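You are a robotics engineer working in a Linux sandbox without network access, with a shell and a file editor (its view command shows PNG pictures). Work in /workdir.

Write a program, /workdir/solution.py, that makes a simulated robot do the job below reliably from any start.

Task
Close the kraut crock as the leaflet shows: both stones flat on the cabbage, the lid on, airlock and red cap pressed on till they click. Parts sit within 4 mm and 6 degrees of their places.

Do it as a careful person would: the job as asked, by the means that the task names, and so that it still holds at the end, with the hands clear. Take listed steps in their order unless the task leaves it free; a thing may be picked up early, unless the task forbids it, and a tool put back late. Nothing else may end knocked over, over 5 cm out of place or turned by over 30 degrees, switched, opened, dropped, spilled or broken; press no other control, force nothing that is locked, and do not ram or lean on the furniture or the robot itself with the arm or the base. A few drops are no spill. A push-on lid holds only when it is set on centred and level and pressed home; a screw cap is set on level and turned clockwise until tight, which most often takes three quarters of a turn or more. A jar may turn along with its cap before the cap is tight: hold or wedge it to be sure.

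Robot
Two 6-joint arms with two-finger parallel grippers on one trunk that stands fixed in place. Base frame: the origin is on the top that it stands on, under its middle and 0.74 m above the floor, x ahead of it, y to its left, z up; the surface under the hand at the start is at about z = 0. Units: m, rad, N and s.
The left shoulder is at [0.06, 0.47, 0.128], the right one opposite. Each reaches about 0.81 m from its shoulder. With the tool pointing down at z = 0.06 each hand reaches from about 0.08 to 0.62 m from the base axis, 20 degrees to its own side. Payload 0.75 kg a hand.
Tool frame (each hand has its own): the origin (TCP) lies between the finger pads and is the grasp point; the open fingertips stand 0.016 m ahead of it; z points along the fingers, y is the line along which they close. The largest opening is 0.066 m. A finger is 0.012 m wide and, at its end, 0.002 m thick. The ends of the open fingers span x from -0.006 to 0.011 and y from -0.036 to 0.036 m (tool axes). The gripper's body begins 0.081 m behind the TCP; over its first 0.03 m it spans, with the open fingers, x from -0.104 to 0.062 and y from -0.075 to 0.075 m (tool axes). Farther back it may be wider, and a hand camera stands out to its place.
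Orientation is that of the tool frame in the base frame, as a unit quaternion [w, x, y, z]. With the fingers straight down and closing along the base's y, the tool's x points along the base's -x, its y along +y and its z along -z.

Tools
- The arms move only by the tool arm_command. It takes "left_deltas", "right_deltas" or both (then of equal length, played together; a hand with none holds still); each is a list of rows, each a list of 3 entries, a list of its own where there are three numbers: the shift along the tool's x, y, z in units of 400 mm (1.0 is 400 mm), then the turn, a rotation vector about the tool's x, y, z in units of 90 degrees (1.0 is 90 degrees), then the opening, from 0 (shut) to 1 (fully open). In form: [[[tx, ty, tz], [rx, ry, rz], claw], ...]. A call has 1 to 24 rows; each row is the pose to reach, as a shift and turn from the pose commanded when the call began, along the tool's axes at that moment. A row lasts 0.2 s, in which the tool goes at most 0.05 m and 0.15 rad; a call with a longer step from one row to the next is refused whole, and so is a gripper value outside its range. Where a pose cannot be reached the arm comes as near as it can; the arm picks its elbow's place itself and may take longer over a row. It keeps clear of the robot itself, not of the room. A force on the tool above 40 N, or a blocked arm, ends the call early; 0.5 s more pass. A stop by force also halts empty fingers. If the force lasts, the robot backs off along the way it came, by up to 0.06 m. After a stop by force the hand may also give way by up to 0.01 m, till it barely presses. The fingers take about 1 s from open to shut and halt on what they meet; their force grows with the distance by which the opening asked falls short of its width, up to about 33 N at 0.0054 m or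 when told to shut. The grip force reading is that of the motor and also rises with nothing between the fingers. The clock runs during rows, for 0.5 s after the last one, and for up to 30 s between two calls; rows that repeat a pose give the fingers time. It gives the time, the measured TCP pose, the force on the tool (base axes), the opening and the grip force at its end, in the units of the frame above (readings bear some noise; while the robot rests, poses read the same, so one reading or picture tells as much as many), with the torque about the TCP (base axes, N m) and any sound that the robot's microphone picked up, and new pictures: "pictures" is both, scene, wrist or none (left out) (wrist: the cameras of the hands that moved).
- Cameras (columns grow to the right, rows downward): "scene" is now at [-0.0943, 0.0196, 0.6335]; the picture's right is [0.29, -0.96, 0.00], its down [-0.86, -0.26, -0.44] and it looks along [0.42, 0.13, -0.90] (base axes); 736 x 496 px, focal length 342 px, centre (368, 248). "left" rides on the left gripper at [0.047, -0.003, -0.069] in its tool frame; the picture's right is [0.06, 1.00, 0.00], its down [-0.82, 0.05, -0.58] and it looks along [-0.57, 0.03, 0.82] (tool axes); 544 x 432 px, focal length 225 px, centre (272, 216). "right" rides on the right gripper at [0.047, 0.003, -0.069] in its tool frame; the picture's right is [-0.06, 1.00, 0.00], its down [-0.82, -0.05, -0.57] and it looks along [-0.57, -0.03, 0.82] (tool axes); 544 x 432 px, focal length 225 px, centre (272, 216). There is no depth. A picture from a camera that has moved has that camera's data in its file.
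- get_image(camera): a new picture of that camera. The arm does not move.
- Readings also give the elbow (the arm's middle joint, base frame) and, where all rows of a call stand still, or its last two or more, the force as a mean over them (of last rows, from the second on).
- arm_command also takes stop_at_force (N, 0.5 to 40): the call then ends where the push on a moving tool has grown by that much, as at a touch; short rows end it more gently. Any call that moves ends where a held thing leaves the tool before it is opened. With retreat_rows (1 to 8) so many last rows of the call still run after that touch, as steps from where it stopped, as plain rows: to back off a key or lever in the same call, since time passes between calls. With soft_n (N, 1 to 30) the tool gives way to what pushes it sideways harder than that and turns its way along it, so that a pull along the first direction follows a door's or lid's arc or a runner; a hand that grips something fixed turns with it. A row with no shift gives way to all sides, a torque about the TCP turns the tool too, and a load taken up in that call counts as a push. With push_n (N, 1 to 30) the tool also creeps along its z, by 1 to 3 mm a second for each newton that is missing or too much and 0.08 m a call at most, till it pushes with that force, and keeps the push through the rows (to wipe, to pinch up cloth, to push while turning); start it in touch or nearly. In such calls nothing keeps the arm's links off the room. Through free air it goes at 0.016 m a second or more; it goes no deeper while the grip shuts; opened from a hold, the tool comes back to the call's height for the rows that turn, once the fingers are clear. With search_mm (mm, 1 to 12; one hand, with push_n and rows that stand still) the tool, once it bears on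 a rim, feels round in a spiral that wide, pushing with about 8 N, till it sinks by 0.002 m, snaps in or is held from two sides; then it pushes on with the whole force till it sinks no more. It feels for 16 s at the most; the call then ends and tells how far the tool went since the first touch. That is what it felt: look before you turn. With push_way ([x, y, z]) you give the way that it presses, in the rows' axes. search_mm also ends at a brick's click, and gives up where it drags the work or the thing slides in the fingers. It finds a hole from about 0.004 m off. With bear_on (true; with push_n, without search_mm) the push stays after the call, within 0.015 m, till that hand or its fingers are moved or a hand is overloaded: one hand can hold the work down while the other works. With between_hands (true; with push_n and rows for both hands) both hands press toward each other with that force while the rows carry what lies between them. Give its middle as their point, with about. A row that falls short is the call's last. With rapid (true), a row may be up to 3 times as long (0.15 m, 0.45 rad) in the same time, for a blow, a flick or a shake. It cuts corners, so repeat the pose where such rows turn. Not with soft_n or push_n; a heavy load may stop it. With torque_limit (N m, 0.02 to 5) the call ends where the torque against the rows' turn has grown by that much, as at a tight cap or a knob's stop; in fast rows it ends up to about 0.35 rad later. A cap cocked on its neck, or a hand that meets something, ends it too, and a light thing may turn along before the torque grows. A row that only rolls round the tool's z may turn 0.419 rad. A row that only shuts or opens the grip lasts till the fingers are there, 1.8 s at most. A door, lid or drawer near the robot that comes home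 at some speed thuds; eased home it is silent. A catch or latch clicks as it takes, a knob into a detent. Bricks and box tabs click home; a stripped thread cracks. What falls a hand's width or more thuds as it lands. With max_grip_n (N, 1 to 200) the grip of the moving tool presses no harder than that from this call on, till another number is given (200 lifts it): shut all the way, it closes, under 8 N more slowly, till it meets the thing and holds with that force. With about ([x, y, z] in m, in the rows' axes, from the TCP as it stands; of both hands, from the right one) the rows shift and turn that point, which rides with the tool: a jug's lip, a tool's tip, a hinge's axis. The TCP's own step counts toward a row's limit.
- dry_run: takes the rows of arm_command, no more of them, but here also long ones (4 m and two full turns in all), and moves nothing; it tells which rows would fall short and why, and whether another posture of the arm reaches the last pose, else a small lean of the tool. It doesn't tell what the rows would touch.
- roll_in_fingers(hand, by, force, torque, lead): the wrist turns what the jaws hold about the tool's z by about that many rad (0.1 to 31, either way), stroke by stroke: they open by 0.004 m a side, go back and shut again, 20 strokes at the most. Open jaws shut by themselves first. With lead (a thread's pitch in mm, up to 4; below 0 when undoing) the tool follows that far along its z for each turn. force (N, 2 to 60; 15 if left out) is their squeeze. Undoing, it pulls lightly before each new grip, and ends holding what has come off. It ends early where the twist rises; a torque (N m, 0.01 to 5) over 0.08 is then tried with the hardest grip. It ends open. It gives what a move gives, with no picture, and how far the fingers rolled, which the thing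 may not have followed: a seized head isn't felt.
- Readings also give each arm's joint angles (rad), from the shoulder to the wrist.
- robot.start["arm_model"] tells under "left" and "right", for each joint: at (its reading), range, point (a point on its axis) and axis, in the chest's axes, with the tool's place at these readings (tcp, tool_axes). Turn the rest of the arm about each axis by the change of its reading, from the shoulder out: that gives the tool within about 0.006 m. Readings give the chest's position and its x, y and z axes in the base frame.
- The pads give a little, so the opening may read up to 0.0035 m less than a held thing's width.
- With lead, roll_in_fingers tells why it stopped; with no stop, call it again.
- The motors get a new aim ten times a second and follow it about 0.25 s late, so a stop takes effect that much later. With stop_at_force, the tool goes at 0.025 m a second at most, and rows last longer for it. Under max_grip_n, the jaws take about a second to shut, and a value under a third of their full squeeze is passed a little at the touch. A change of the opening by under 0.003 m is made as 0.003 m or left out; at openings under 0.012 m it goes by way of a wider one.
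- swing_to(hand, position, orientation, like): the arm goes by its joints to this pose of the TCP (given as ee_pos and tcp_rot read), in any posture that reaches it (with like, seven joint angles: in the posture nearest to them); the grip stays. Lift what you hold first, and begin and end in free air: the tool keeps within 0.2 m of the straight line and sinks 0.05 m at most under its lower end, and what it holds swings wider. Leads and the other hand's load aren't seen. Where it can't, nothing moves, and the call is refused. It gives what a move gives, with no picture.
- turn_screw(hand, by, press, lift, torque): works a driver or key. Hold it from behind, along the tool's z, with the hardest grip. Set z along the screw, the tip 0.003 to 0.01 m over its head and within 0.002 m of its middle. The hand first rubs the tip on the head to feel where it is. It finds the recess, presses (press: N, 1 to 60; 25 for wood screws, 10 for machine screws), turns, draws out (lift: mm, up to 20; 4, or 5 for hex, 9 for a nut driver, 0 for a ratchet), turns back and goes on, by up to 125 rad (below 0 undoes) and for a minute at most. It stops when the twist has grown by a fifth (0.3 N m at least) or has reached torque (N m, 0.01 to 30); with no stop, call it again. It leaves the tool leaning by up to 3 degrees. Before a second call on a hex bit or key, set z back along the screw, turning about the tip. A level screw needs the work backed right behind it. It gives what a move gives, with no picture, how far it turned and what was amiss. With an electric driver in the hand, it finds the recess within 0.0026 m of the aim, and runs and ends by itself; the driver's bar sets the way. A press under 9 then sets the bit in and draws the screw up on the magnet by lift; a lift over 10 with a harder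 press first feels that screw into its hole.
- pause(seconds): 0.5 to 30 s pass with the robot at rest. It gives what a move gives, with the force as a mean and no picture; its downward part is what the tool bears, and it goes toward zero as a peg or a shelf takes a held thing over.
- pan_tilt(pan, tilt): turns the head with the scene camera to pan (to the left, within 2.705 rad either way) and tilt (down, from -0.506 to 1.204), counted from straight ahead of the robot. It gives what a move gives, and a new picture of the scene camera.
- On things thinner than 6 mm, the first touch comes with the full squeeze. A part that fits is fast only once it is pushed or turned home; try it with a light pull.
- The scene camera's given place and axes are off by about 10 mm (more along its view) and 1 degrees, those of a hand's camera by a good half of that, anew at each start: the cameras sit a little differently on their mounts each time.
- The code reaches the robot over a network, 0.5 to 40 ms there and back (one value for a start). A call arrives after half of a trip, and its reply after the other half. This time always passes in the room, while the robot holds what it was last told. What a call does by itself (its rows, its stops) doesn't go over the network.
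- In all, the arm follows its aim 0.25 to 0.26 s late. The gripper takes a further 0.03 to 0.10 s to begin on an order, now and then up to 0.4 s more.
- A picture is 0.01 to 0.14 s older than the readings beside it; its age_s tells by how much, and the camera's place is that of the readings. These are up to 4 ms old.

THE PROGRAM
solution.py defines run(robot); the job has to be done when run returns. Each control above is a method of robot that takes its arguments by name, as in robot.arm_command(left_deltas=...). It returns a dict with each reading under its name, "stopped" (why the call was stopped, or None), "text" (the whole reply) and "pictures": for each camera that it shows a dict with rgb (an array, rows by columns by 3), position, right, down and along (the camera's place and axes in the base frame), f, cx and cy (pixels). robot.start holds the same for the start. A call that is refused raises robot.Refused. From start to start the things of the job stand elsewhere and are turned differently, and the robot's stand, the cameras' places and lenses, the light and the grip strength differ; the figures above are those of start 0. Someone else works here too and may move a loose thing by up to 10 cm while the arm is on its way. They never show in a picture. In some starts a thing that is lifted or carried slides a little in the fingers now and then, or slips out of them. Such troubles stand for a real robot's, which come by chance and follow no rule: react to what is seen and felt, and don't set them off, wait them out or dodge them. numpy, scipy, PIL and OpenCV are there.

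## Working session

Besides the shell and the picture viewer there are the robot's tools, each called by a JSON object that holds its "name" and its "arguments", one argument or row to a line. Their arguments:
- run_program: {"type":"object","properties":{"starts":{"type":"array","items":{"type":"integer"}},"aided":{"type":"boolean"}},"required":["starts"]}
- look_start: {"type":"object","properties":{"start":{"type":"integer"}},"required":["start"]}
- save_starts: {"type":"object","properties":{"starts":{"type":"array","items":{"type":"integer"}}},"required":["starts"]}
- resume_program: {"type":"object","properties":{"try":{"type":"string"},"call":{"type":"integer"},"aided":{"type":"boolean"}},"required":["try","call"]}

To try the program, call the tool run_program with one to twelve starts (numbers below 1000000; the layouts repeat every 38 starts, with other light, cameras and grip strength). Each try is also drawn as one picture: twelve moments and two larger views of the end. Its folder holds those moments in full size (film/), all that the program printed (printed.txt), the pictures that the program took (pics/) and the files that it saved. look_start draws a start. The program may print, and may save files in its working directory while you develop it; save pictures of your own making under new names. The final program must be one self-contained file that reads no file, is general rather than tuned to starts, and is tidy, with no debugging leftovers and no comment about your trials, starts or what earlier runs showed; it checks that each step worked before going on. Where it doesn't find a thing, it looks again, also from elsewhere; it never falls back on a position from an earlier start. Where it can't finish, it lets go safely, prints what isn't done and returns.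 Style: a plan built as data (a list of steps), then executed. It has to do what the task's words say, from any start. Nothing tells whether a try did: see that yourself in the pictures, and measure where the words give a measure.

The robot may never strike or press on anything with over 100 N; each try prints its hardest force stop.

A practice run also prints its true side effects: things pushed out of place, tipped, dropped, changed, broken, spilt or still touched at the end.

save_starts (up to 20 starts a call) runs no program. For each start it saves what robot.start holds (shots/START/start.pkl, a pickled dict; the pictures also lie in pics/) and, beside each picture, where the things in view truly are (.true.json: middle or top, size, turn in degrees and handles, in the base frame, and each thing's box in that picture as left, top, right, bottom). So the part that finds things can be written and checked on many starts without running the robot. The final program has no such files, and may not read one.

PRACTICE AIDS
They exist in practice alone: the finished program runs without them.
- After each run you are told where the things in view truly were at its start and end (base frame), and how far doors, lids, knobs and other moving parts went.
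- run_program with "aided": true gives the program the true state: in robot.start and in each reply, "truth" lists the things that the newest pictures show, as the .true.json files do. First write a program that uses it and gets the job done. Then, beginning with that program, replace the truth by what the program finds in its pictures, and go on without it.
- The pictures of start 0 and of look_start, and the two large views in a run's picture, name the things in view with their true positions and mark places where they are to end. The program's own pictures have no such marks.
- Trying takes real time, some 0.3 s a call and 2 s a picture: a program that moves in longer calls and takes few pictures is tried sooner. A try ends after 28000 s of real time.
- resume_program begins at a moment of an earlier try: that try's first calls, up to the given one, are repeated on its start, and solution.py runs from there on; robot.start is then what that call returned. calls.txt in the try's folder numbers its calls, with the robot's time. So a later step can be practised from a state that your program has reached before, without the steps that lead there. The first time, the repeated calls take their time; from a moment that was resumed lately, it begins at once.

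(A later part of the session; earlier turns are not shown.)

```bash
cd /workdir/dev; cat src/d_arm.py src/e_belief.py src/f_rig.py
```

```text
# ---------------------------------------------------------------- kinematics of an arm

UPPER_LINK, FORE_LINK, HAND_LINK = np.array([0.06, 0, 0.3]), 0.3, 0.1997
LINK_TO_TOOL = pose(spin(1, np.pi / 2), EX * HAND_LINK)
JOINT_AXES = (2, 1, 1, 0, 1, 0)
LINK_MOMENTS = np.array([(0, 0, 0), (0.84, 0, 4.22), (2.24, 0, 0), (0, 0, 0), (0, 0, 0), (0.44, 0, 0.05)])  # N m
GIVE = np.array([20, 4.4, 4.1, 21, 14, 35]) / 1000  # rad for each N m
SLACK = np.array([4.0, 4.1, 5.0, 1.3, 1.1, 4.4]) / 1000  # rad by which friction holds a joint back
SLACK_UNDER_LOAD = np.array([0.2, 0.36, 0.17, 0.15, 0.11, 0.2])

# Balls (x, y, z, radius) that cover the robot.
FINGER_BALLS = MM * np.array([(3, 0, 11, 5), (2, 1, -2, 9), (0, 4, -18, 13), (-2, 8, -40, 19), (-3, 11, -62, 20)])
PALM_BALLS = MM * np.array([(x, y, -98, 19) for x in (-18, 8) for y in (-58, -29, 0, 29, 58)]
                           + [(54, 0, -71, 13), (-80, 0, -120, 28), (-50, 0, -120, 28), (0, 0, -130, 35),
                              (0, 0, -165, 35), (0, 0, -200, 45)])
FOREARM_BALLS = MM * np.array([(x, 0, 0, 42) for x in (250, 200, 150, 100, 50)] + [(0, 0, 0, 55)])
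UPPER_ARM_BALLS = MM * np.array([(0, 0, z, 35) for z in (50, 100, 150, 200, 250)] + [(0, 0, 300, 50)])
BALL_RADII = np.vstack([FINGER_BALLS, FINGER_BALLS, PALM_BALLS, FOREARM_BALLS, UPPER_ARM_BALLS])[:, 3]
MAST_TOP, MAST_RADIUS, MAST_FOOT_RADIUS = np.array([-0.135, 0, 0.45]), 0.03, 0.05


class Arm:
    """Joint angles to frames and back; both take stacks."""

    def __init__(self, shoulder):
        self.shoulder = np.array(shoulder)
        self.foot = pose(None, self.shoulder * [1, 1, 0])
        self.side = np.sign(shoulder[1])
        self.senses = np.array([-self.side, 1, 1, -self.side, 1, -self.side])

    def links(self, joints):
        """The frame of each link in that of the link before it."""
        angles = joints * self.senses - [0, 0, np.pi / 2, 0, 0, 0]
        places = (self.shoulder, 0 * EX, UPPER_LINK, FORE_LINK * EX, 0 * EX, 0 * EX)
        return [pose(spin(axis, angles[..., k]), places[k]) for k, axis in enumerate(JOINT_AXES)]

    def frames(self, joints):
        """The frames of the six links and of the tool."""
        return list(itertools.accumulate(self.links(joints) + [LINK_TO_TOOL], np.matmul))

    def tool(self, joints):
        return self.frames(joints)[-1]

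    def jacobian(self, joints):
        *links, tool = self.frames(joints)
        axes = np.array([link[:3, axis] for link, axis in zip(links, JOINT_AXES)]) * self.senses[:, None]
        return np.vstack([np.cross(axes, [tool[:3, 3] - link[:3, 3] for link in links]).T, axes.T])

    def solve(self, tool):
        """Joint angles with the wrist bent the usual way; NaN where the tool is out of reach."""
        x, y, z = np.moveaxis(tool[..., :3, 3] - HAND_LINK * tool[..., :3, 2] - self.shoulder, -1, 0)
        upper, crank = norm(UPPER_LINK), np.arctan2(UPPER_LINK[0], UPPER_LINK[2])
        cosine = (x * x + y * y + z * z - upper ** 2 - FORE_LINK ** 2) / (2 * upper * FORE_LINK)
        bend = np.arccos(np.clip(cosine, -1, 1))
        lean = np.arctan2(np.hypot(x, y), z) - np.arctan2(FORE_LINK * np.sin(bend), upper + FORE_LINK * np.cos(bend))
        forearm = spin(2, np.arctan2(y, x)) @ spin(1, lean + bend - np.pi / 2)
        wrist = np.swapaxes(forearm, -1, -2) @ tool[..., :3, :3] @ LINK_TO_TOOL[:3, :3].T
        angles = [np.arctan2(y, x), lean - crank, bend + crank, np.arctan2(wrist[..., 1, 0], -wrist[..., 2, 0]),
                  np.arccos(np.clip(wrist[..., 0, 0], -1, 1)), np.arctan2(wrist[..., 0, 1], wrist[..., 0, 2])]
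        return np.where(abs(cosine)[..., None] < 1, np.stack(angles, -1) * self.senses, np.nan)

    def correction(self, joints, twist, damping):
        """The small change of the joint angles that gives the tool this twist."""
        weights = np.array([1, 1, 1, 0.1, 0.1, 0.1])
        jacobian = self.jacobian(joints) * weights[:, None]
        return np.linalg.solve(jacobian.T @ jacobian + damping ** 2 * np.eye(6), jacobian.T @ (twist * weights))

    def aim(self, joints, trend, load):
        """What to tell the soft, sticky joints so that they come to these angles, moving by trend.

        load is the downward force on the tool; below zero the tool presses down on something.
        """
        links, jacobian = self.frames(joints), self.jacobian(joints)
        moments = np.cumsum([link[:3, :3] @ moment for link, moment in zip(links, LINK_MOMENTS)][::-1], axis=0)[::-1]
        sag = GIVE * ((np.cross(EZ, moments) * jacobian[3:].T).sum(1) - load * jacobian[2])
        return joints - sag + np.tanh(trend / 0.003) * (SLACK + SLACK_UNDER_LOAD * abs(sag))


    def balls(self, joints, opening):
        """The middles of the balls that stand for the hand and the arm; BALL_RADII holds their radii."""
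        frames = self.frames(joints)
        finger = FINGER_BALLS[:, :3] + EY * opening / 2
        groups = ((6, finger), (6, finger * [1, -1, 1]), (6, PALM_BALLS), (2, FOREARM_BALLS), (1, UPPER_ARM_BALLS))
        return np.concatenate([apply(frames[link], balls[:, :3]) for link, balls in groups], axis=-2)

# ---------------------------------------------------------------- what is known of where things are

def both_ways(rotation):
    return np.kron(np.eye(2), rotation)


def sigmas(shift, turn):
    """Standard deviations of a twist, from millimetres and degrees (one number or three for each)."""
    return np.r_[np.broadcast_to(shift, 3) * MM, np.broadcast_to(turn, 3) * DEG]


class Belief:
    """A Kalman filter over a tree of frames: links, cameras and parts. The root, None, is the table.

    Each frame lies in its parent at told @ fix. told comes from readings, fix is learnt from pictures.
    """

    def __init__(self):
        self.parent, self.told, self.fix, self.slot = {}, {}, {}, {}
        self.covariance = np.zeros((0, 0))

    def put(self, name, parent, told, spread=np.zeros(6)):
        """Enter a frame anew, with the standard deviations spread in its own axes."""
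        if name not in self.slot:
            self.slot[name] = slice(len(self.covariance), len(self.covariance) + 6)
            self.covariance = np.pad(self.covariance, (0, 6))
        self.parent[name], self.told[name], self.fix[name] = parent, told, np.eye(4)
        self.fade(name, 0, spread)

    def line(self, name):
        return [] if name is None else self.line(self.parent[name]) + [name]

    def where(self, name, viewer=None):
        frame = np.eye(4) if viewer is None else inv(self.where(viewer))
        for link in self.line(name):
            frame = frame @ self.told[link] @ self.fix[link]
        return frame

    def _jacobian(self, name, viewer):
        """How the twist of name against viewer, in the viewer's axes, depends on the errors of all frames."""
        origin, jacobian = self.where(name)[:3, 3], np.zeros((6, len(self.covariance)))
        for sign, end in ((1, name), (-1, viewer)):
            frame = np.eye(4)
            for link in self.line(end):
                frame = frame @ self.told[link] @ self.fix[link]
                block = both_ways(frame[:3, :3])
                block[:3, 3:] = np.cross(frame[:3, :3].T, origin - frame[:3, 3]).T
                jacobian[:, self.slot[link]] += sign * block
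        return both_ways(self.where(viewer)[:3, :3].T) @ jacobian

    def spread(self, name, viewer=None):
        jacobian = self._jacobian(name, viewer)
        return jacobian @ self.covariance @ jacobian.T

    def loosen(self, name, spread):
        """Allow for a move of name in its parent, with these standard deviations in the table's axes."""
        turn = both_ways(self.where(name)[:3, :3].T) * spread
        self.covariance[self.slot[name], self.slot[name]] += turn @ turn.T

    def fade(self, name, keep, spread):
        """Keep only a share of what was learnt about a frame whose error wanders within spread."""
        slot = self.slot[name]
        self.fix[name] = nudged(np.eye(4), keep * twist_between(np.eye(4), self.fix[name]))
        self.covariance[slot] *= keep
        self.covariance[:, slot] *= keep
        self.covariance[slot, slot] += (1 - keep ** 2) * np.diag(spread ** 2)

    def attach(self, name, parent):
        """From now on name moves with parent."""
        local, change = self.where(name, parent), np.eye(len(self.covariance))
        change[self.slot[name]] = both_ways(local[:3, :3].T) @ self._jacobian(name, parent)
        self.covariance = change @ self.covariance @ change.T
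        self.parent[name], self.told[name], self.fix[name] = parent, local, np.eye(4)

    def surprise(self, name, viewer, match):
        """The squared distance, in standard deviations, of a match from what was expected."""
        twist = twist_between(self.where(name, viewer), match.frame)
        spread = self.spread(name, viewer) + match.bias
        return twist @ np.linalg.solve(np.eye(6) + match.information @ spread, match.information @ twist)

    def learn(self, name, viewer, match):
        soften = inv(np.eye(6) + match.information @ match.bias)
        information, pull, total = soften @ match.information, soften @ match.pull, 0 * self.covariance[0]
        for _ in range(2):
            jacobian = self._jacobian(name, viewer)
            shared = self.covariance @ jacobian.T
            gain = shared @ inv(np.eye(6) + information @ jacobian @ shared)
            miss = twist_between(self.where(name, viewer), match.frame) + jacobian @ total
            step = gain @ (information @ miss + pull) - total
            total += step
            for link, slot in self.slot.items():
                self.fix[link] = self.fix[link] @ nudged(np.eye(4), step[slot])
        self.covariance -= gain @ information @ shared.T
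        self.covariance = (self.covariance + self.covariance.T) / 2


# ---------------------------------------------------------------- the robot: hands and cameras

FULL_OPENING = 0.066
JOINT_ERRORS = (1.5, 0.5, 0.5, 3, 2, 3)
WANDER = sigmas(1.0, 0.3)
SCENE_CAMERA_ERROR = sigmas((8, 8, 14), 1)
HEAD_TILT = 1.0


class Trouble(Exception):
    """A step did not go as planned."""


class Blocked(Trouble):
    """There is no free way for a hand."""


class Hand:
    """One arm with its gripper: joints is what it reads, aim what it was last told."""

    def __init__(self, rig, name, start):
        self.rig, self.belief, self.name, self.camera = rig, rig.belief, name, name + ' camera'
        self.arm = Arm(np.add(start['arm_model'][name]['point'][1], start['chest position']))
        self.joints = np.delete(start[name + '_joint angles'], 2)
        self.load, self.opening, self.asked = 0.0, FULL_OPENING, FULL_OPENING
        self.aim = self.arm.aim(self.joints, 0, self.load)
        self.links = [f'{name} link {k}' for k in range(6)]
        for link, parent, axis, error in zip(self.links, [None] + self.links, JOINT_AXES, JOINT_ERRORS):
            shift, skew = (0.4, 0.1) if parent else (2, 0.3)
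            self.belief.put(link, parent, np.eye(4), sigmas(shift, skew + np.eye(3)[axis] * error))
        self.belief.put(name, self.links[-1], LINK_TO_TOOL, WANDER)
        self.read(start)
        mount = inv(self.tool) @ camera_frame(start['pictures'][name])
        self.belief.put(self.camera, name, mount, sigmas(5, 0.45))

    @property
    def tool(self):
        return self.belief.where(self.name)

    @property
    def posture(self):
        """The joint angles with what was learnt about their errors."""
        errors = [rotvec(self.belief.fix[link][:3, :3])[axis] for link, axis in zip(self.links, JOINT_AXES)]
        return self.joints + errors * self.arm.senses

    def read(self, reply):
        turn = Rotation.from_quat(np.roll(reply[self.name + '_tcp_rot'], -1)).as_matrix()
        joints = np.delete(reply[self.name + '_joint angles'], 2)
        miss = twist_between(self.arm.tool(joints), pose(turn, reply[self.name + '_ee_pos']))
        joints = joints + self.arm.correction(joints, miss, 0.01)
        self.belief.fade(self.name, np.exp(-norm(joints - self.joints)), WANDER)
        self.belief.told.update(zip(self.links, self.arm.links(joints)))
        self.joints, self.opening = joints, reply[self.name + '_opening']

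    def joints_for(self, tool, joints):
        """The readings, near joints, at which the tool truly stands as given."""
        for _ in range(12):
            frames = [link @ self.belief.fix[name] for name, link in zip(self.links, self.arm.links(joints))]
            reached = np.linalg.multi_dot(frames + [LINK_TO_TOOL, self.belief.fix[self.name]])
            joints = joints + self.arm.correction(joints, twist_between(reached, tool), 0.02)
        return joints

    def play(self, aims, **options):
        """Send these joint angles, one set for each row, and return the reply."""
        start = inv(self.arm.tool(self.aim))
        rows = [[(step[:3, 3] / 0.4).tolist(), (rotvec(step[:3, :3]) * 2 / np.pi).tolist(), self.asked / FULL_OPENING]
                for step in start @ self.arm.tool(np.array(aims))]
        reply = self.rig.call('arm_command', **{self.name + '_deltas': rows}, **options)
        self.aim = self.joints if reply['stopped'] else aims[-1]
        return reply

    def _paced(self, corners, speed):
        """Joint angles along the corners, a row apart, easing in and out."""
        dense = np.vstack([np.linspace(a, b, 40) for a, b in zip(corners, corners[1:])])
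        tools = self.arm.tool(dense)
        shifts = np.linalg.norm(np.diff(tools[:, :3, 3], axis=0), axis=1)
        turns = np.linalg.norm(np.diff(tools[:, :3, :3], axis=0), axis=(1, 2)) / np.sqrt(2)
        swings = abs(np.diff(dense, axis=0)).max(1)
        clock = np.r_[0, np.cumsum(np.max([shifts / (0.2 * speed), turns / 0.115, swings / 0.15], axis=0) + 1e-9)]
        count = int(np.ceil(clock[-1] + min(2, clock[-1])))
        strides = np.minimum(np.minimum(np.arange(1, count + 1), np.arange(count, 0, -1)), 3)
        times = np.cumsum(strides) / strides.sum() * clock[-1]
        return np.array([np.interp(times, clock, column) for column in dense.T]).T

    def follow(self, corners, speed=0.15, **options):
        """Move through free air by way of these joint angles."""
        path = self._paced([self.joints, *corners], speed)
        trends = np.diff([self.joints, *path], axis=0) * len(path)
        aims = [self.arm.aim(joints, trend, self.load) for joints, trend in zip(path, trends)]
        for part in np.array_split(aims + aims[-1:], 1 + len(aims) // 24):
            reply = self.play(part, **options)
            if reply['stopped']:
                raise Trouble(f'the {self.name} hand was stopped: {reply["stopped"]}')
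        if abs(path[-1] - self.joints).max() > 0.08:
            raise Trouble(f'the {self.name} arm fell short')
        self.aim = self.aim - 0.4 * np.clip(path[-1] - self.joints, -0.02, 0.02)

    def move(self, tool, speed=0.08, **options):
        """Move the tool along a short straight line."""
        start, corners = self.tool, [self.joints]
        for share in (0.25, 0.5, 0.75, 1):
            corners.append(self.joints_for(nudged(start, share * twist_between(start, tool)), corners[-1]))
        self.follow(corners[1:], speed, **options)

    def press(self, tool, force):
        """Press down with this force, keeping over the given frame."""
        joints = self.joints_for(shifted(tool, EZ * (self.tool - tool)[2, 3]), self.joints)
        trend = self.arm.correction(joints, np.r_[-0.02 * EZ * (force > 0), 0, 0, 0], 0.01)
        aim = self.arm.aim(joints, trend, -force)
        return not self.play([*np.linspace(self.aim, aim, 5)[1:], aim, aim, aim])['stopped']

    def rest(self):
        """Tell the arm to stay just where it is."""
        tool = self.arm.tool(self.arm.aim(self.joints, 0, self.load))
        self.aim = self.arm.aim(self.joints, 0, self.load)
        self.rig.call('swing_to', hand=self.name, position=tool[:3, 3].tolist(),
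                      orientation=np.roll(Rotation.from_matrix(tool[:3, :3]).as_quat(), 1).tolist(),
                      like=np.insert(self.aim, 2, 0).tolist())

    def grip(self, opening, **options):
        self.asked = float(np.clip(opening, 0, FULL_OPENING))
        self.play([self.arm.aim(self.joints, 0, self.load)] * 8, **options)


class Rig:
    """The robot, and what is believed about it and the things around it."""

    def __init__(self, robot):
        self.robot, self.belief, self.reply = robot, Belief(), robot.start
        self.hands = [Hand(self, name, robot.start) for name in ('left', 'right')]
        self.belief.put('scene camera', None, np.eye(4), SCENE_CAMERA_ERROR)
        self.pan, self.clicks = None, 0

    def call(self, control, **arguments):
        try:
            self.reply = getattr(self.robot, control)(**arguments)
        except self.robot.Refused as refusal:
            raise Trouble(f'{control} was refused: {refusal}') from refusal
        for hand in self.hands:
            hand.read(self.reply)
        self.clicks += any(line.startswith('heard') and ('snap' in line or 'click' in line)
                           for line in self.reply['text'].splitlines())
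        return self.reply

    def picture(self, camera):
        return self.robot.get_image(camera=camera)['pictures'][camera]

    def calibrate(self, hand):
        """Learn from the outline of the fingers how the hand's camera sits."""
        sight = Sight(self.picture(hand.name), darks_only=True)
        pair = hand.name, hand.camera
        match = fit(sight, Fingers(hand.opening), self.belief.where(*pair), self.belief.spread(*pair))
        if match.quality > 0.55:
            self.belief.learn(*pair, match)
        return match.quality > 0.55

    def hand_sight(self, hand):
        sight = Sight(self.picture(hand.name))
        sight.camera = hand.camera
        sight.hidden = Fingers(hand.opening).shadow(sight, self.belief.where(hand.name, hand.camera))
        return sight

    def scene_sight(self, pan=0.0):
        if pan == self.pan:
            sight = Sight(self.picture('scene'))
        else:
            sight = Sight(self.call('pan_tilt', pan=pan, tilt=HEAD_TILT)['pictures']['scene'])
            self.belief.fade('scene camera', 0.98, SCENE_CAMERA_ERROR)
            self.pan = pan
        sight.camera = 'scene camera'
        self.belief.told[sight.camera] = sight.told
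        view = self.belief.where(None, sight.camera)
        balls = [ball for hand in self.hands for ball in zip(hand.arm.balls(hand.posture, hand.opening), BALL_RADII)]
        balls += [(share * MAST_TOP, MAST_RADIUS if share else MAST_FOOT_RADIUS) for share in np.linspace(0, 1, 16)]
        rings = [circle(radius, apply(view, middle), radius)[0] for middle, radius in balls]
        feet = [apply(view @ hand.arm.foot, hull(ARM_FOOT)) for hand in self.hands]
        sight.hidden = sight.silhouettes(rings + feet)
        return sight
```

```bash
cd /workdir/dev; cat src/g_kinds.py src/h_world.py src/i_plan.py
```

```text
# ---------------------------------------------------------------- the things on the table

DOWN = np.diag([-1.0, 1.0, -1.0])


class Looks(NamedTuple):
    """How a thing is told from the table, seen from above."""
    lines: list  # corners in millimetres, anticlockwise round what has more of the tint
    level: float  # the height of these lines
    tint: tuple  # weights of red over green, green over blue, and brightness
    yaws: range = range(1)  # the turns that look different, in degrees
    glossy: bool = False  # either side of a line may have more of the tint


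class Handling(NamedTuple):
    """How a thing is held."""
    grips: np.ndarray  # frames of the tool in that of the thing
    awkward: np.ndarray  # a cost for each grip
    blind: np.ndarray  # a further cost where it gives the hand's camera a poor view of the seat
    width: float  # the opening that a good grip reads
    gape: float  # the opening before the grip
    let_go: float  # the opening after it
    weight: float
    hold: float = 26  # the push that the grip passes on without sliding


class Kind(NamedTuple):
    shape: object
    looks: Looks
    rest: np.ndarray = np.eye(4)  # how it lies on its spot of the table
    handling: Handling = None


def arc(radius, start=0, end=360):
    return spin(2, np.linspace(start, end, 33) * DEG)[:, :2, 0] * radius


def grips_from_above(point, turns, pitches):
    """The fingertips at this point (mm), for each turn about the vertical and each lean of the hand."""
    turn, pitch = np.array(list(itertools.product(turns, pitches))).T * DEG
    frames = pose(spin(2, turn) @ spin(1, -pitch) @ DOWN, np.multiply(point, MM))
    return frames @ pose(None, np.array([-2.5, 0, -9]) * MM), 3 * pitch ** 2, 0 * pitch


def grips_from_beside(point, turns, pitches):
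    """The tool across the thing's z, for each turn and downward lean, its camera toward the foot or away."""
    turn, pitch, roll = np.array(list(itertools.product(turns, pitches, (0, 180)))).T * DEG
    frames = pose(spin(2, turn) @ np.array([-EZ, EX, -EY]).T @ spin(1, pitch), np.multiply(point, MM))
    blind = np.where((roll == 0) & (pitch > 0), 10 * (pitch - 30 * DEG) ** 2, np.inf)
    return frames @ pose(spin(2, roll)) @ pose(None, np.array([-2, 0, -4]) * MM), 6 * turn ** 2 + 3 * pitch ** 2, blind


WEIGHT_STONE = Kind(
    STONE, Looks([[*arc(67.7, 2, 178), (67.7, 2)]], 14 * MM, (-8, 0, 1), range(0, 360, 10)),
    handling=Handling(*grips_from_above((0, 30, 25), (0, 180), range(-30, 31, 10)), 13.7 * MM, 36 * MM, 22 * MM, 2.7))
KINDS = {
    'crock': Kind(CROCK, Looks([arc(79), arc(71)], 124 * MM, (4, 3, 1), glossy=True)),
    'leaflet': Kind(
        LEAFLET, Looks([[(-218, 40), (-210, 0), (210, 0), (218, 40)], [(-230, 0), (-330, 0)], [(330, 0), (230, 0)]],
                       2 * MM, (-3, -2, 0), range(-130, -49, 2)),
        rest=pose(spin(0, 63 * DEG)) @ pose(None, np.array([0, 152.5, -2]) * MM)),
    'lid': Kind(
        LID, Looks([arc(79)], 12 * MM, (5, 3, 1), glossy=True),
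        handling=Handling(*grips_from_above((0, 0, 31), range(0, 360, 20), range(-20, 41, 10)),
                          39.6 * MM, 60 * MM, 60 * MM, 4)),
    'stone 1': WEIGHT_STONE,
    'stone 2': WEIGHT_STONE,
    'cap': Kind(
        CAP, Looks([arc(20)], 10 * MM, (2, -0.5, 0)),
        handling=Handling(*grips_from_above((0, 0, 10.5), range(0, 360, 20), range(-10, 41, 10)),
                          37.4 * MM, 56 * MM, 60 * MM, 0.05, hold=15)),
    'airlock': Kind(
        AIRLOCK, Looks([[(-38, -5), (-16, -5), (-16, -17), (39, -17), (39, 17), (-16, 17), (-16, 5), (-38, 5),
                         (-38, -5)]], 16 * MM, (-3, -1, 0), range(0, 360, 15)),
        rest=pose(np.array([EY, EZ, EX]).T, np.array([-38, 0, 16]) * MM),
        handling=Handling(*grips_from_beside((0, 0, 52), range(-20, 21, 10), range(-25, 36, 10)),
                          30.4 * MM, 50 * MM, 60 * MM, 0.2)),
    'block': Kind(BLOCK, Looks([[(-35, -30), (35, -30), (35, 30), (-35, 30), (-35, -30)]], 28 * MM, (0, 0, 3),
                               range(0, 180, 10))),
}


# ---------------------------------------------------------------- finding a thing anywhere on the table

MAP_CELL = 3 * MM
MAP = np.stack(np.meshgrid(np.arange(-0.2, 0.76, MAP_CELL), np.arange(-0.75, 0.75, MAP_CELL), 0), -1)[:, :, 0]


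def stencil(lines, yaw, power):
    """A small map of the lines' inward directions, as complex numbers raised to this power."""
    lines = [np.pad(line, ((0, 0), (0, 1))) * MM @ spin(2, yaw).T for line in lines]
    points, ways = joined([stroke(a, b, int(norm(b - a) / MM) + 1) for line in lines for a, b in zip(line, line[1:])])
    cells = np.round(points / MAP_CELL).astype(int)
    half = abs(cells).max()
    out = np.zeros((2 * half + 1, 2 * half + 1), np.complex64)
    np.add.at(out, (cells[:, 1] + half, cells[:, 0] + half), (1j * ways[:, 0] - ways[:, 1]) ** power / len(points))
    return out


def likely_spots(sight, view, looks, taken, count=4):
    """(score, frame) of the spots where the picture, laid on the table, best shows these lines."""
    pixels = sight.pixels(apply(view, MAP + EZ * looks.level))
    red, green, blue = cv2.split(np.log(sample(sight.smooth, pixels) + 8))
    tints = np.dstack([red - green, green - blue, (red + green + blue) / 3]) * np.float32(looks.tint)
    along_y, along_x = np.gradient(cv2.GaussianBlur(tints, (0, 0), 0.9), axis=(0, 1))
    power = 2 if looks.glossy else 1
    slope = ((along_x + 1j * along_y) ** power).sum(2)
    slope *= sight.shows(pixels) * (1 - sample(np.float32(taken), pixels)) / np.hypot(abs(slope), 0.1 ** power)
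    scores = []
    for yaw in looks.yaws:
        pattern = stencil(looks.lines, yaw * DEG, power)
        scores.append(sum(cv2.filter2D(part(slope), -1, part(pattern), borderType=cv2.BORDER_CONSTANT)
                          for part in (np.real, np.imag)))
    best, turn = np.max(scores, 0), np.argmax(scores, 0)
    for _ in range(count):
        row, column = np.unravel_index(best.argmax(), best.shape)
        yield best[row, column], pose(spin(2, looks.yaws[turn[row, column]] * DEG), MAP[row, column])
        cv2.circle(best, (int(column), int(row)), max(8, len(pattern) // 10), 0, -1)


# ---------------------------------------------------------------- keeping track of the things

GOOD_FIT, GOOD_FIND, SURPRISING = 0.52, 1.3, 22
SEAT_HEIGHTS = {'stone 1': 72 * MM, 'stone 2': 72 * MM, 'lid': 117 * MM, 'airlock': 19.2 * MM, 'cap': 66 * MM}


def sliding(name, shift, turn):
    """The spread of a thing that slides and turns on a level surface."""
    return sigmas((shift, shift, 0), (0, 0, turn if len(KINDS[name].looks.yaws) > 1 else 0))


class World:
    """Where the things are. A thing is lost until it is found, and again when it is not seen where it should be."""

    def __init__(self, rig):
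        self.rig, self.belief, self.lost = rig, rig.belief, set(KINDS)

    def knows(self, name):
        return name in self.belief.parent and not self.lost.intersection(self.belief.line(name))

    def held_by(self, hand):
        return next((name for name in KINDS if self.belief.parent.get(name) == hand.name), None)

    def marker(self, name):
        """What is seen of a thing: of the closed crock, its lid."""
        return 'lid' if self.belief.parent.get('lid') == name else name

    def screens(self, sight, but):
        return [(kind.shape, self.belief.where(name, sight.camera))
                for name, kind in KINDS.items() if name != but and self.knows(name)]

    def observe(self, sight, name):
        """Learn from a thing near its expected place: True if it is there, False if not, None if it is hidden."""
        pair, shape, screens = (name, sight.camera), KINDS[name].shape, self.screens(sight, name)
        guess = self.belief.where(*pair)
        expected = Outline(sight, shape, guess, screens)
        if len(expected.points) < 16 or expected.share < 0.15:
            return None
        match = fit(sight, shape, guess, 2 * self.belief.spread(*pair) + np.diag(sigmas(3, 2) ** 2), screens)
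        if match.quality > GOOD_FIT + 0.08 and match.share > 0.3 and self.belief.surprise(*pair, match) > SURPRISING:
            base = self.belief.line(name)[0]
            if base in KINDS:
                self.belief.loosen(base, sliding(base, 6, 6))
            if base != name:
                self.belief.loosen(name, sigmas(1, 1) if base in KINDS else sigmas(4, 5))
        if match.quality < GOOD_FIT or self.belief.surprise(*pair, match) > 2 * SURPRISING:
            return False if expected.share > 0.5 else None
        self.belief.learn(*pair, match)
        return True

    def best_match(self, sight, name, spots):
        """(merit, match) for the best of these (score, frame) pairs."""
        kind, view, screens = KINDS[name], self.belief.where(None, sight.camera), self.screens(sight, name)
        outside = hull(kind.shape)
        turn = both_ways(view[:3, :3]) @ sliding(name, 0, 8)
        best = 0, None, None
        for score, frame in spots:
            guess = view @ frame
            if any(shape.distance(apply(inv(other) @ guess, outside.mean(0))) < 5 * MM for shape, other in screens):
                continue
            ray = np.r_[guess[:3, 3] * 0.02 + unit(guess[:3, 3]) * 0.004, 0, 0, 0]
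            spread = np.diag(sigmas(2 + 50 * outside[:, 0].max(), 2) ** 2) + np.outer(ray, ray) + np.outer(turn, turn)
            match = fit(sight, kind.shape, guess, spread, screens)
            merit = score / max(match.share, 0.6) ** 0.5 + match.quality * min(1, 2 * match.share)
            if match.quality > GOOD_FIT and merit > best[0]:
                best = merit, match, frame
        return best

    def detect(self, sight, name):
        """Look for a lost thing all over the table."""
        marker, view = self.marker(name), self.belief.where(None, sight.camera)
        lift = np.eye(4) if marker == name else self.belief.where(marker, name)
        taken = sight.silhouettes([apply(frame, hull(shape)) for shape, frame in self.screens(sight, name)])
        spots = likely_spots(sight, view @ pose(None, EZ * lift[2, 3]), KINDS[marker].looks, taken)
        merit, match, frame = self.best_match(sight, marker,
                                              [(score, spot @ KINDS[name].rest @ lift) for score, spot in spots])
        if merit < GOOD_FIND:
            return
        if name not in self.belief.parent or self.belief.line(name) != [name] \
                or self.belief.surprise(marker, sight.camera, match) > SURPRISING:
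            self.belief.put(name, None, frame @ inv(lift))
            self.belief.loosen(name, sliding(name, 60, 30))
        if self.belief.surprise(marker, sight.camera, match) < 2 * SURPRISING:
            self.belief.learn(marker, sight.camera, match)
            self.lost.discard(name)

    def detect_on(self, sight, name, support):
        """Look for a lost part on its seat, however it is turned."""
        yaws = range(0, 360, 20) if KINDS[name] is WEIGHT_STONE else [0]
        seat = self.belief.where(support) @ pose(None, EZ * SEAT_HEIGHTS[name])
        merit, match, frame = self.best_match(sight, name, [(0, seat @ pose(spin(2, yaw * DEG))) for yaw in yaws])
        if merit > 0.6:
            self.belief.put(name, support, inv(self.belief.where(support)) @ frame, sigmas(4, 6))
            self.belief.learn(name, sight.camera, match)
            self.lost.discard(name)

    def review(self, sight):
        """Check the things on the table against a picture, and look for those that are lost."""
        for name in KINDS:
            if self.knows(name) and self.belief.parent[name] is None:
                if self.observe(sight, self.marker(name)) is False:
                    self.lost.add(name)
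        for name in KINDS:
            support = self.belief.parent.get(name)
            if name in self.lost:
                self.detect(sight, name)
            if name in self.lost and support in KINDS and self.knows(support):
                self.detect_on(sight, name, support)


# ---------------------------------------------------------------- choosing grips and ways

LOWEST = np.array([-2.5, -1.6, 0.45, -2.0, 0.25, -2.88])
HIGHEST = np.array([2.5, 1.15, 2.85, 2.0, 2.12, 2.88])
EASE = np.array([0.1, 0.1, 0.25, 0.3, 0.12, 0.12])
ROOM = 0.015  # the gap over which the cost of passing near something fades
RELAY_COST = 3.0


def strain(joints):
    """The cost of a posture; infinite where it is out of reach."""
    margin = np.nan_to_num(np.minimum(joints - LOWEST, HIGHEST - joints), nan=-1)
    return np.where(margin.min(-1) < 0, np.inf, 2.5 * np.exp(-abs(margin) / EASE).sum(-1))


def rod_distance(points, start, end):
    share = np.clip((points - start) @ (end - start) / norm(end - start) ** 2, 0, 1)
    return np.linalg.norm(points - start - share[..., None] * (end - start), axis=-1)


class Planner:
    """Postures and ways for one hand that keep clear of everything but the part that it handles."""

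    def __init__(self, world, hand, part=None):
        self.hand, self.arm, belief = hand, hand.arm, world.belief
        self.bodies = [(kind.shape, inv(belief.where(name))) for name, kind in KINDS.items()
                       if name in belief.parent and part not in belief.line(name)]
        self.bodies += [(ARM_FOOT, inv(each.arm.foot)) for each in world.rig.hands]
        other = next(each for each in world.rig.hands if each is not hand)
        shoulder, _, elbow, wrist, _, _, tool = (frame[:3, 3] for frame in other.arm.frames(other.posture))
        self.rods = [(0 * EZ, 1.4 * MAST_TOP, 0.04), (shoulder, elbow, 0.08), (elbow, wrist, 0.06),
                     (wrist, (wrist + tool) / 2, 0.12)]
        held = world.held_by(hand)
        self.cargo = apply(belief.where(held, hand.name), hull(KINDS[held].shape)) if held else np.zeros((0, 3))

    def gaps(self, points, radii):
        """The least gap between these balls and each obstacle; the table comes first."""
        distances = [points[..., 2], 0.78 - abs(points[..., 1])]
        distances += [shape.distance(apply(frame, points)) for shape, frame in self.bodies]
        distances += [rod_distance(points, start, end) - radius for start, end, radius in self.rods]
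        return np.stack([(distance - radii).min(-1) for distance in distances], -1)

    def arm_gaps(self, joints, opening, cargo=np.zeros((0, 3))):
        outer = slice(-len(UPPER_ARM_BALLS))
        points = [self.arm.balls(joints, opening)[..., outer, :], apply(self.arm.tool(joints), cargo)]
        return self.gaps(np.concatenate(points, -2), np.r_[BALL_RADII[outer], np.full(len(cargo), 2 * MM)])

    def costs(self, tools, opening, rise):
        """The cost of working with the tool at each of these frames, coming from behind or from above."""
        stages = [tools, backed(tools, 0.035), backed(tools, 0.07), shifted(tools, EZ * rise)]
        joints = self.arm.solve(np.stack(stages, -3))
        costs = strain(joints).max(-1) + np.where(np.ptp(joints, axis=-2).max(-1) < 1, 0, np.inf)
        fine = np.isfinite(costs)
        gaps = self.arm_gaps(joints[fine], opening).min(-2)
        costs[fine] += np.where(gaps.min(-1) < 0, np.inf, 4 * np.exp(-abs(gaps[:, 1:]) / ROOM).sum(-1))
        return costs

    def raised(self, joints, height, pull=0.0):
        """A posture like this one with the tool at least so high, and nearer to the shoulder by pull."""
        tool = self.arm.tool(joints)
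        wrist = tool[:3, 3] - HAND_LINK * tool[:3, 2] - self.arm.shoulder
        lift = max(0, height - tool[2, 3])
        reach = np.sqrt(max(max(0.56, norm(wrist)) ** 2 - (wrist[2] + lift) ** 2, 0.04))
        inward = max(norm(wrist[:2]) - reach, 0) + min(pull, max(norm(wrist[:2]) - 0.2, 0))
        goal = shifted(tool, EZ * lift - heading(bearing(wrist)) * inward)
        for share in np.r_[1 / np.arange(6, 0, -1), 1]:
            joints = joints + self.arm.correction(joints, share * twist_between(self.arm.tool(joints), goal), 0.02)
        return np.clip(joints, LOWEST - 0.05, HIGHEST + 0.05)

    def way_to(self, goal):
        """The corners, in joint angles, of the freest short way to this posture."""
        if np.isnan(goal).any():
            raise Blocked(f'the {self.hand.name} hand does not reach that far')
        start, ways, costs = self.hand.posture, [], []
        heights = (0, 0.1, 0.16, 0.22, 0.28, 0.34)
        for pull in (0, 0.1):
            outs, ins = ([self.raised(end, height, pull) for height in heights] for end in (start, goal))
            ways += [[start, out, into, goal] for out, into in itertools.product(outs, ins)]
        opening = max(self.hand.opening, self.hand.asked)
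        allowed = np.minimum(self.arm_gaps(np.array([start, goal]), opening, self.cargo).min(0) - 2 * MM, 8 * MM)
        for way in ways:
            path = np.vstack([np.linspace(a, b, 2 + int(norm(b - a) / 0.05)) for a, b in zip(way, way[1:])])
            gaps = self.arm_gaps(path, opening, self.cargo)
            steps = np.linalg.norm(np.gradient(path, axis=0) * [1, 1, 1, 0.3, 0.5, 0.2], axis=1)
            cost = steps @ (1 + 30 * np.exp(-np.maximum(gaps, 0) / (1.5 * ROOM)).sum(1))
            costs.append(cost if (gaps > allowed).all() else np.inf)
        if np.isinf(min(costs)):
            raise Blocked(f'there is no free way for the {self.hand.name} hand')
        return ways[np.argmin(costs)][1:]

    def free_spots(self, name):
        """Frames in which a part could be laid on the table, well clear of the other things."""
        kind = KINDS[name]
        places = np.array(list(itertools.product(np.arange(0.12, 0.43, 0.05), np.arange(-0.35, 0.36, 0.05), [0])))
        frames = pose(spin(2, np.arange(0, 360, 30) * DEG), places[:, None]) @ kind.rest
        gaps = self.gaps(apply(frames, hull(kind.shape)), 0)[..., 1:].min(-1)
        best = np.argsort(0.2 * abs(places[:, 1]) - np.minimum(np.median(gaps, 1), 0.07))[:12]
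        return frames[best][gaps[best] > 0.02]


class Routes:
    """The cheapest ways of getting a part to each of some seats: straight there, or laid down once on the way."""

    def __init__(self, world, name, seats, rise, whim):
        handling, belief = KINDS[name].handling, world.belief
        planners = [Planner(world, hand, name) for hand in world.rig.hands]
        grips = [handling.grips] * 2
        awkward = np.tile(handling.awkward, 2) + whim(2 * len(handling.grips))
        blind = np.tile(handling.blind, 2)
        holder = [planner for planner in planners if world.held_by(planner.hand) == name]
        if holder:
            planners, awkward, blind = planners + holder, np.r_[awkward, 0], np.r_[blind, 0]
            grips.append(belief.where(holder[0].hand.name, name)[None])

        def table(frames, opening, height):
            return np.hstack([planner.costs(frames[:, None] @ some, opening, height)
                              for planner, some in zip(planners, grips)]) + awkward / 2

        take = table(belief.where(name)[None], handling.let_go if belief.parent[name] else handling.gape, 0.04)[0]
        if holder:
            take = np.r_[np.full(len(take) - 1, np.inf), 0]
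        put = table(seats, handling.let_go, rise) + blind
        self.choices = [(planner.hand, grip) for planner, some in zip(planners, grips) for grip in some]
        self.costs, self.first, self.stops = (take + put).min(1), (take + put).argmin(1), [None] * len(seats)
        if self.costs.min() < put.min() + RELAY_COST:
            return
        spots = planners[-1].free_spots(name)
        for spot, lay in zip(spots, table(spots, handling.gape, 0.04)):
            costs = (take + lay).min() + RELAY_COST + (lay + put).min(1)
            for seat in np.flatnonzero(costs < self.costs):
                self.costs[seat], self.first[seat], self.stops[seat] = costs[seat], (take + lay).argmin(), spot
```

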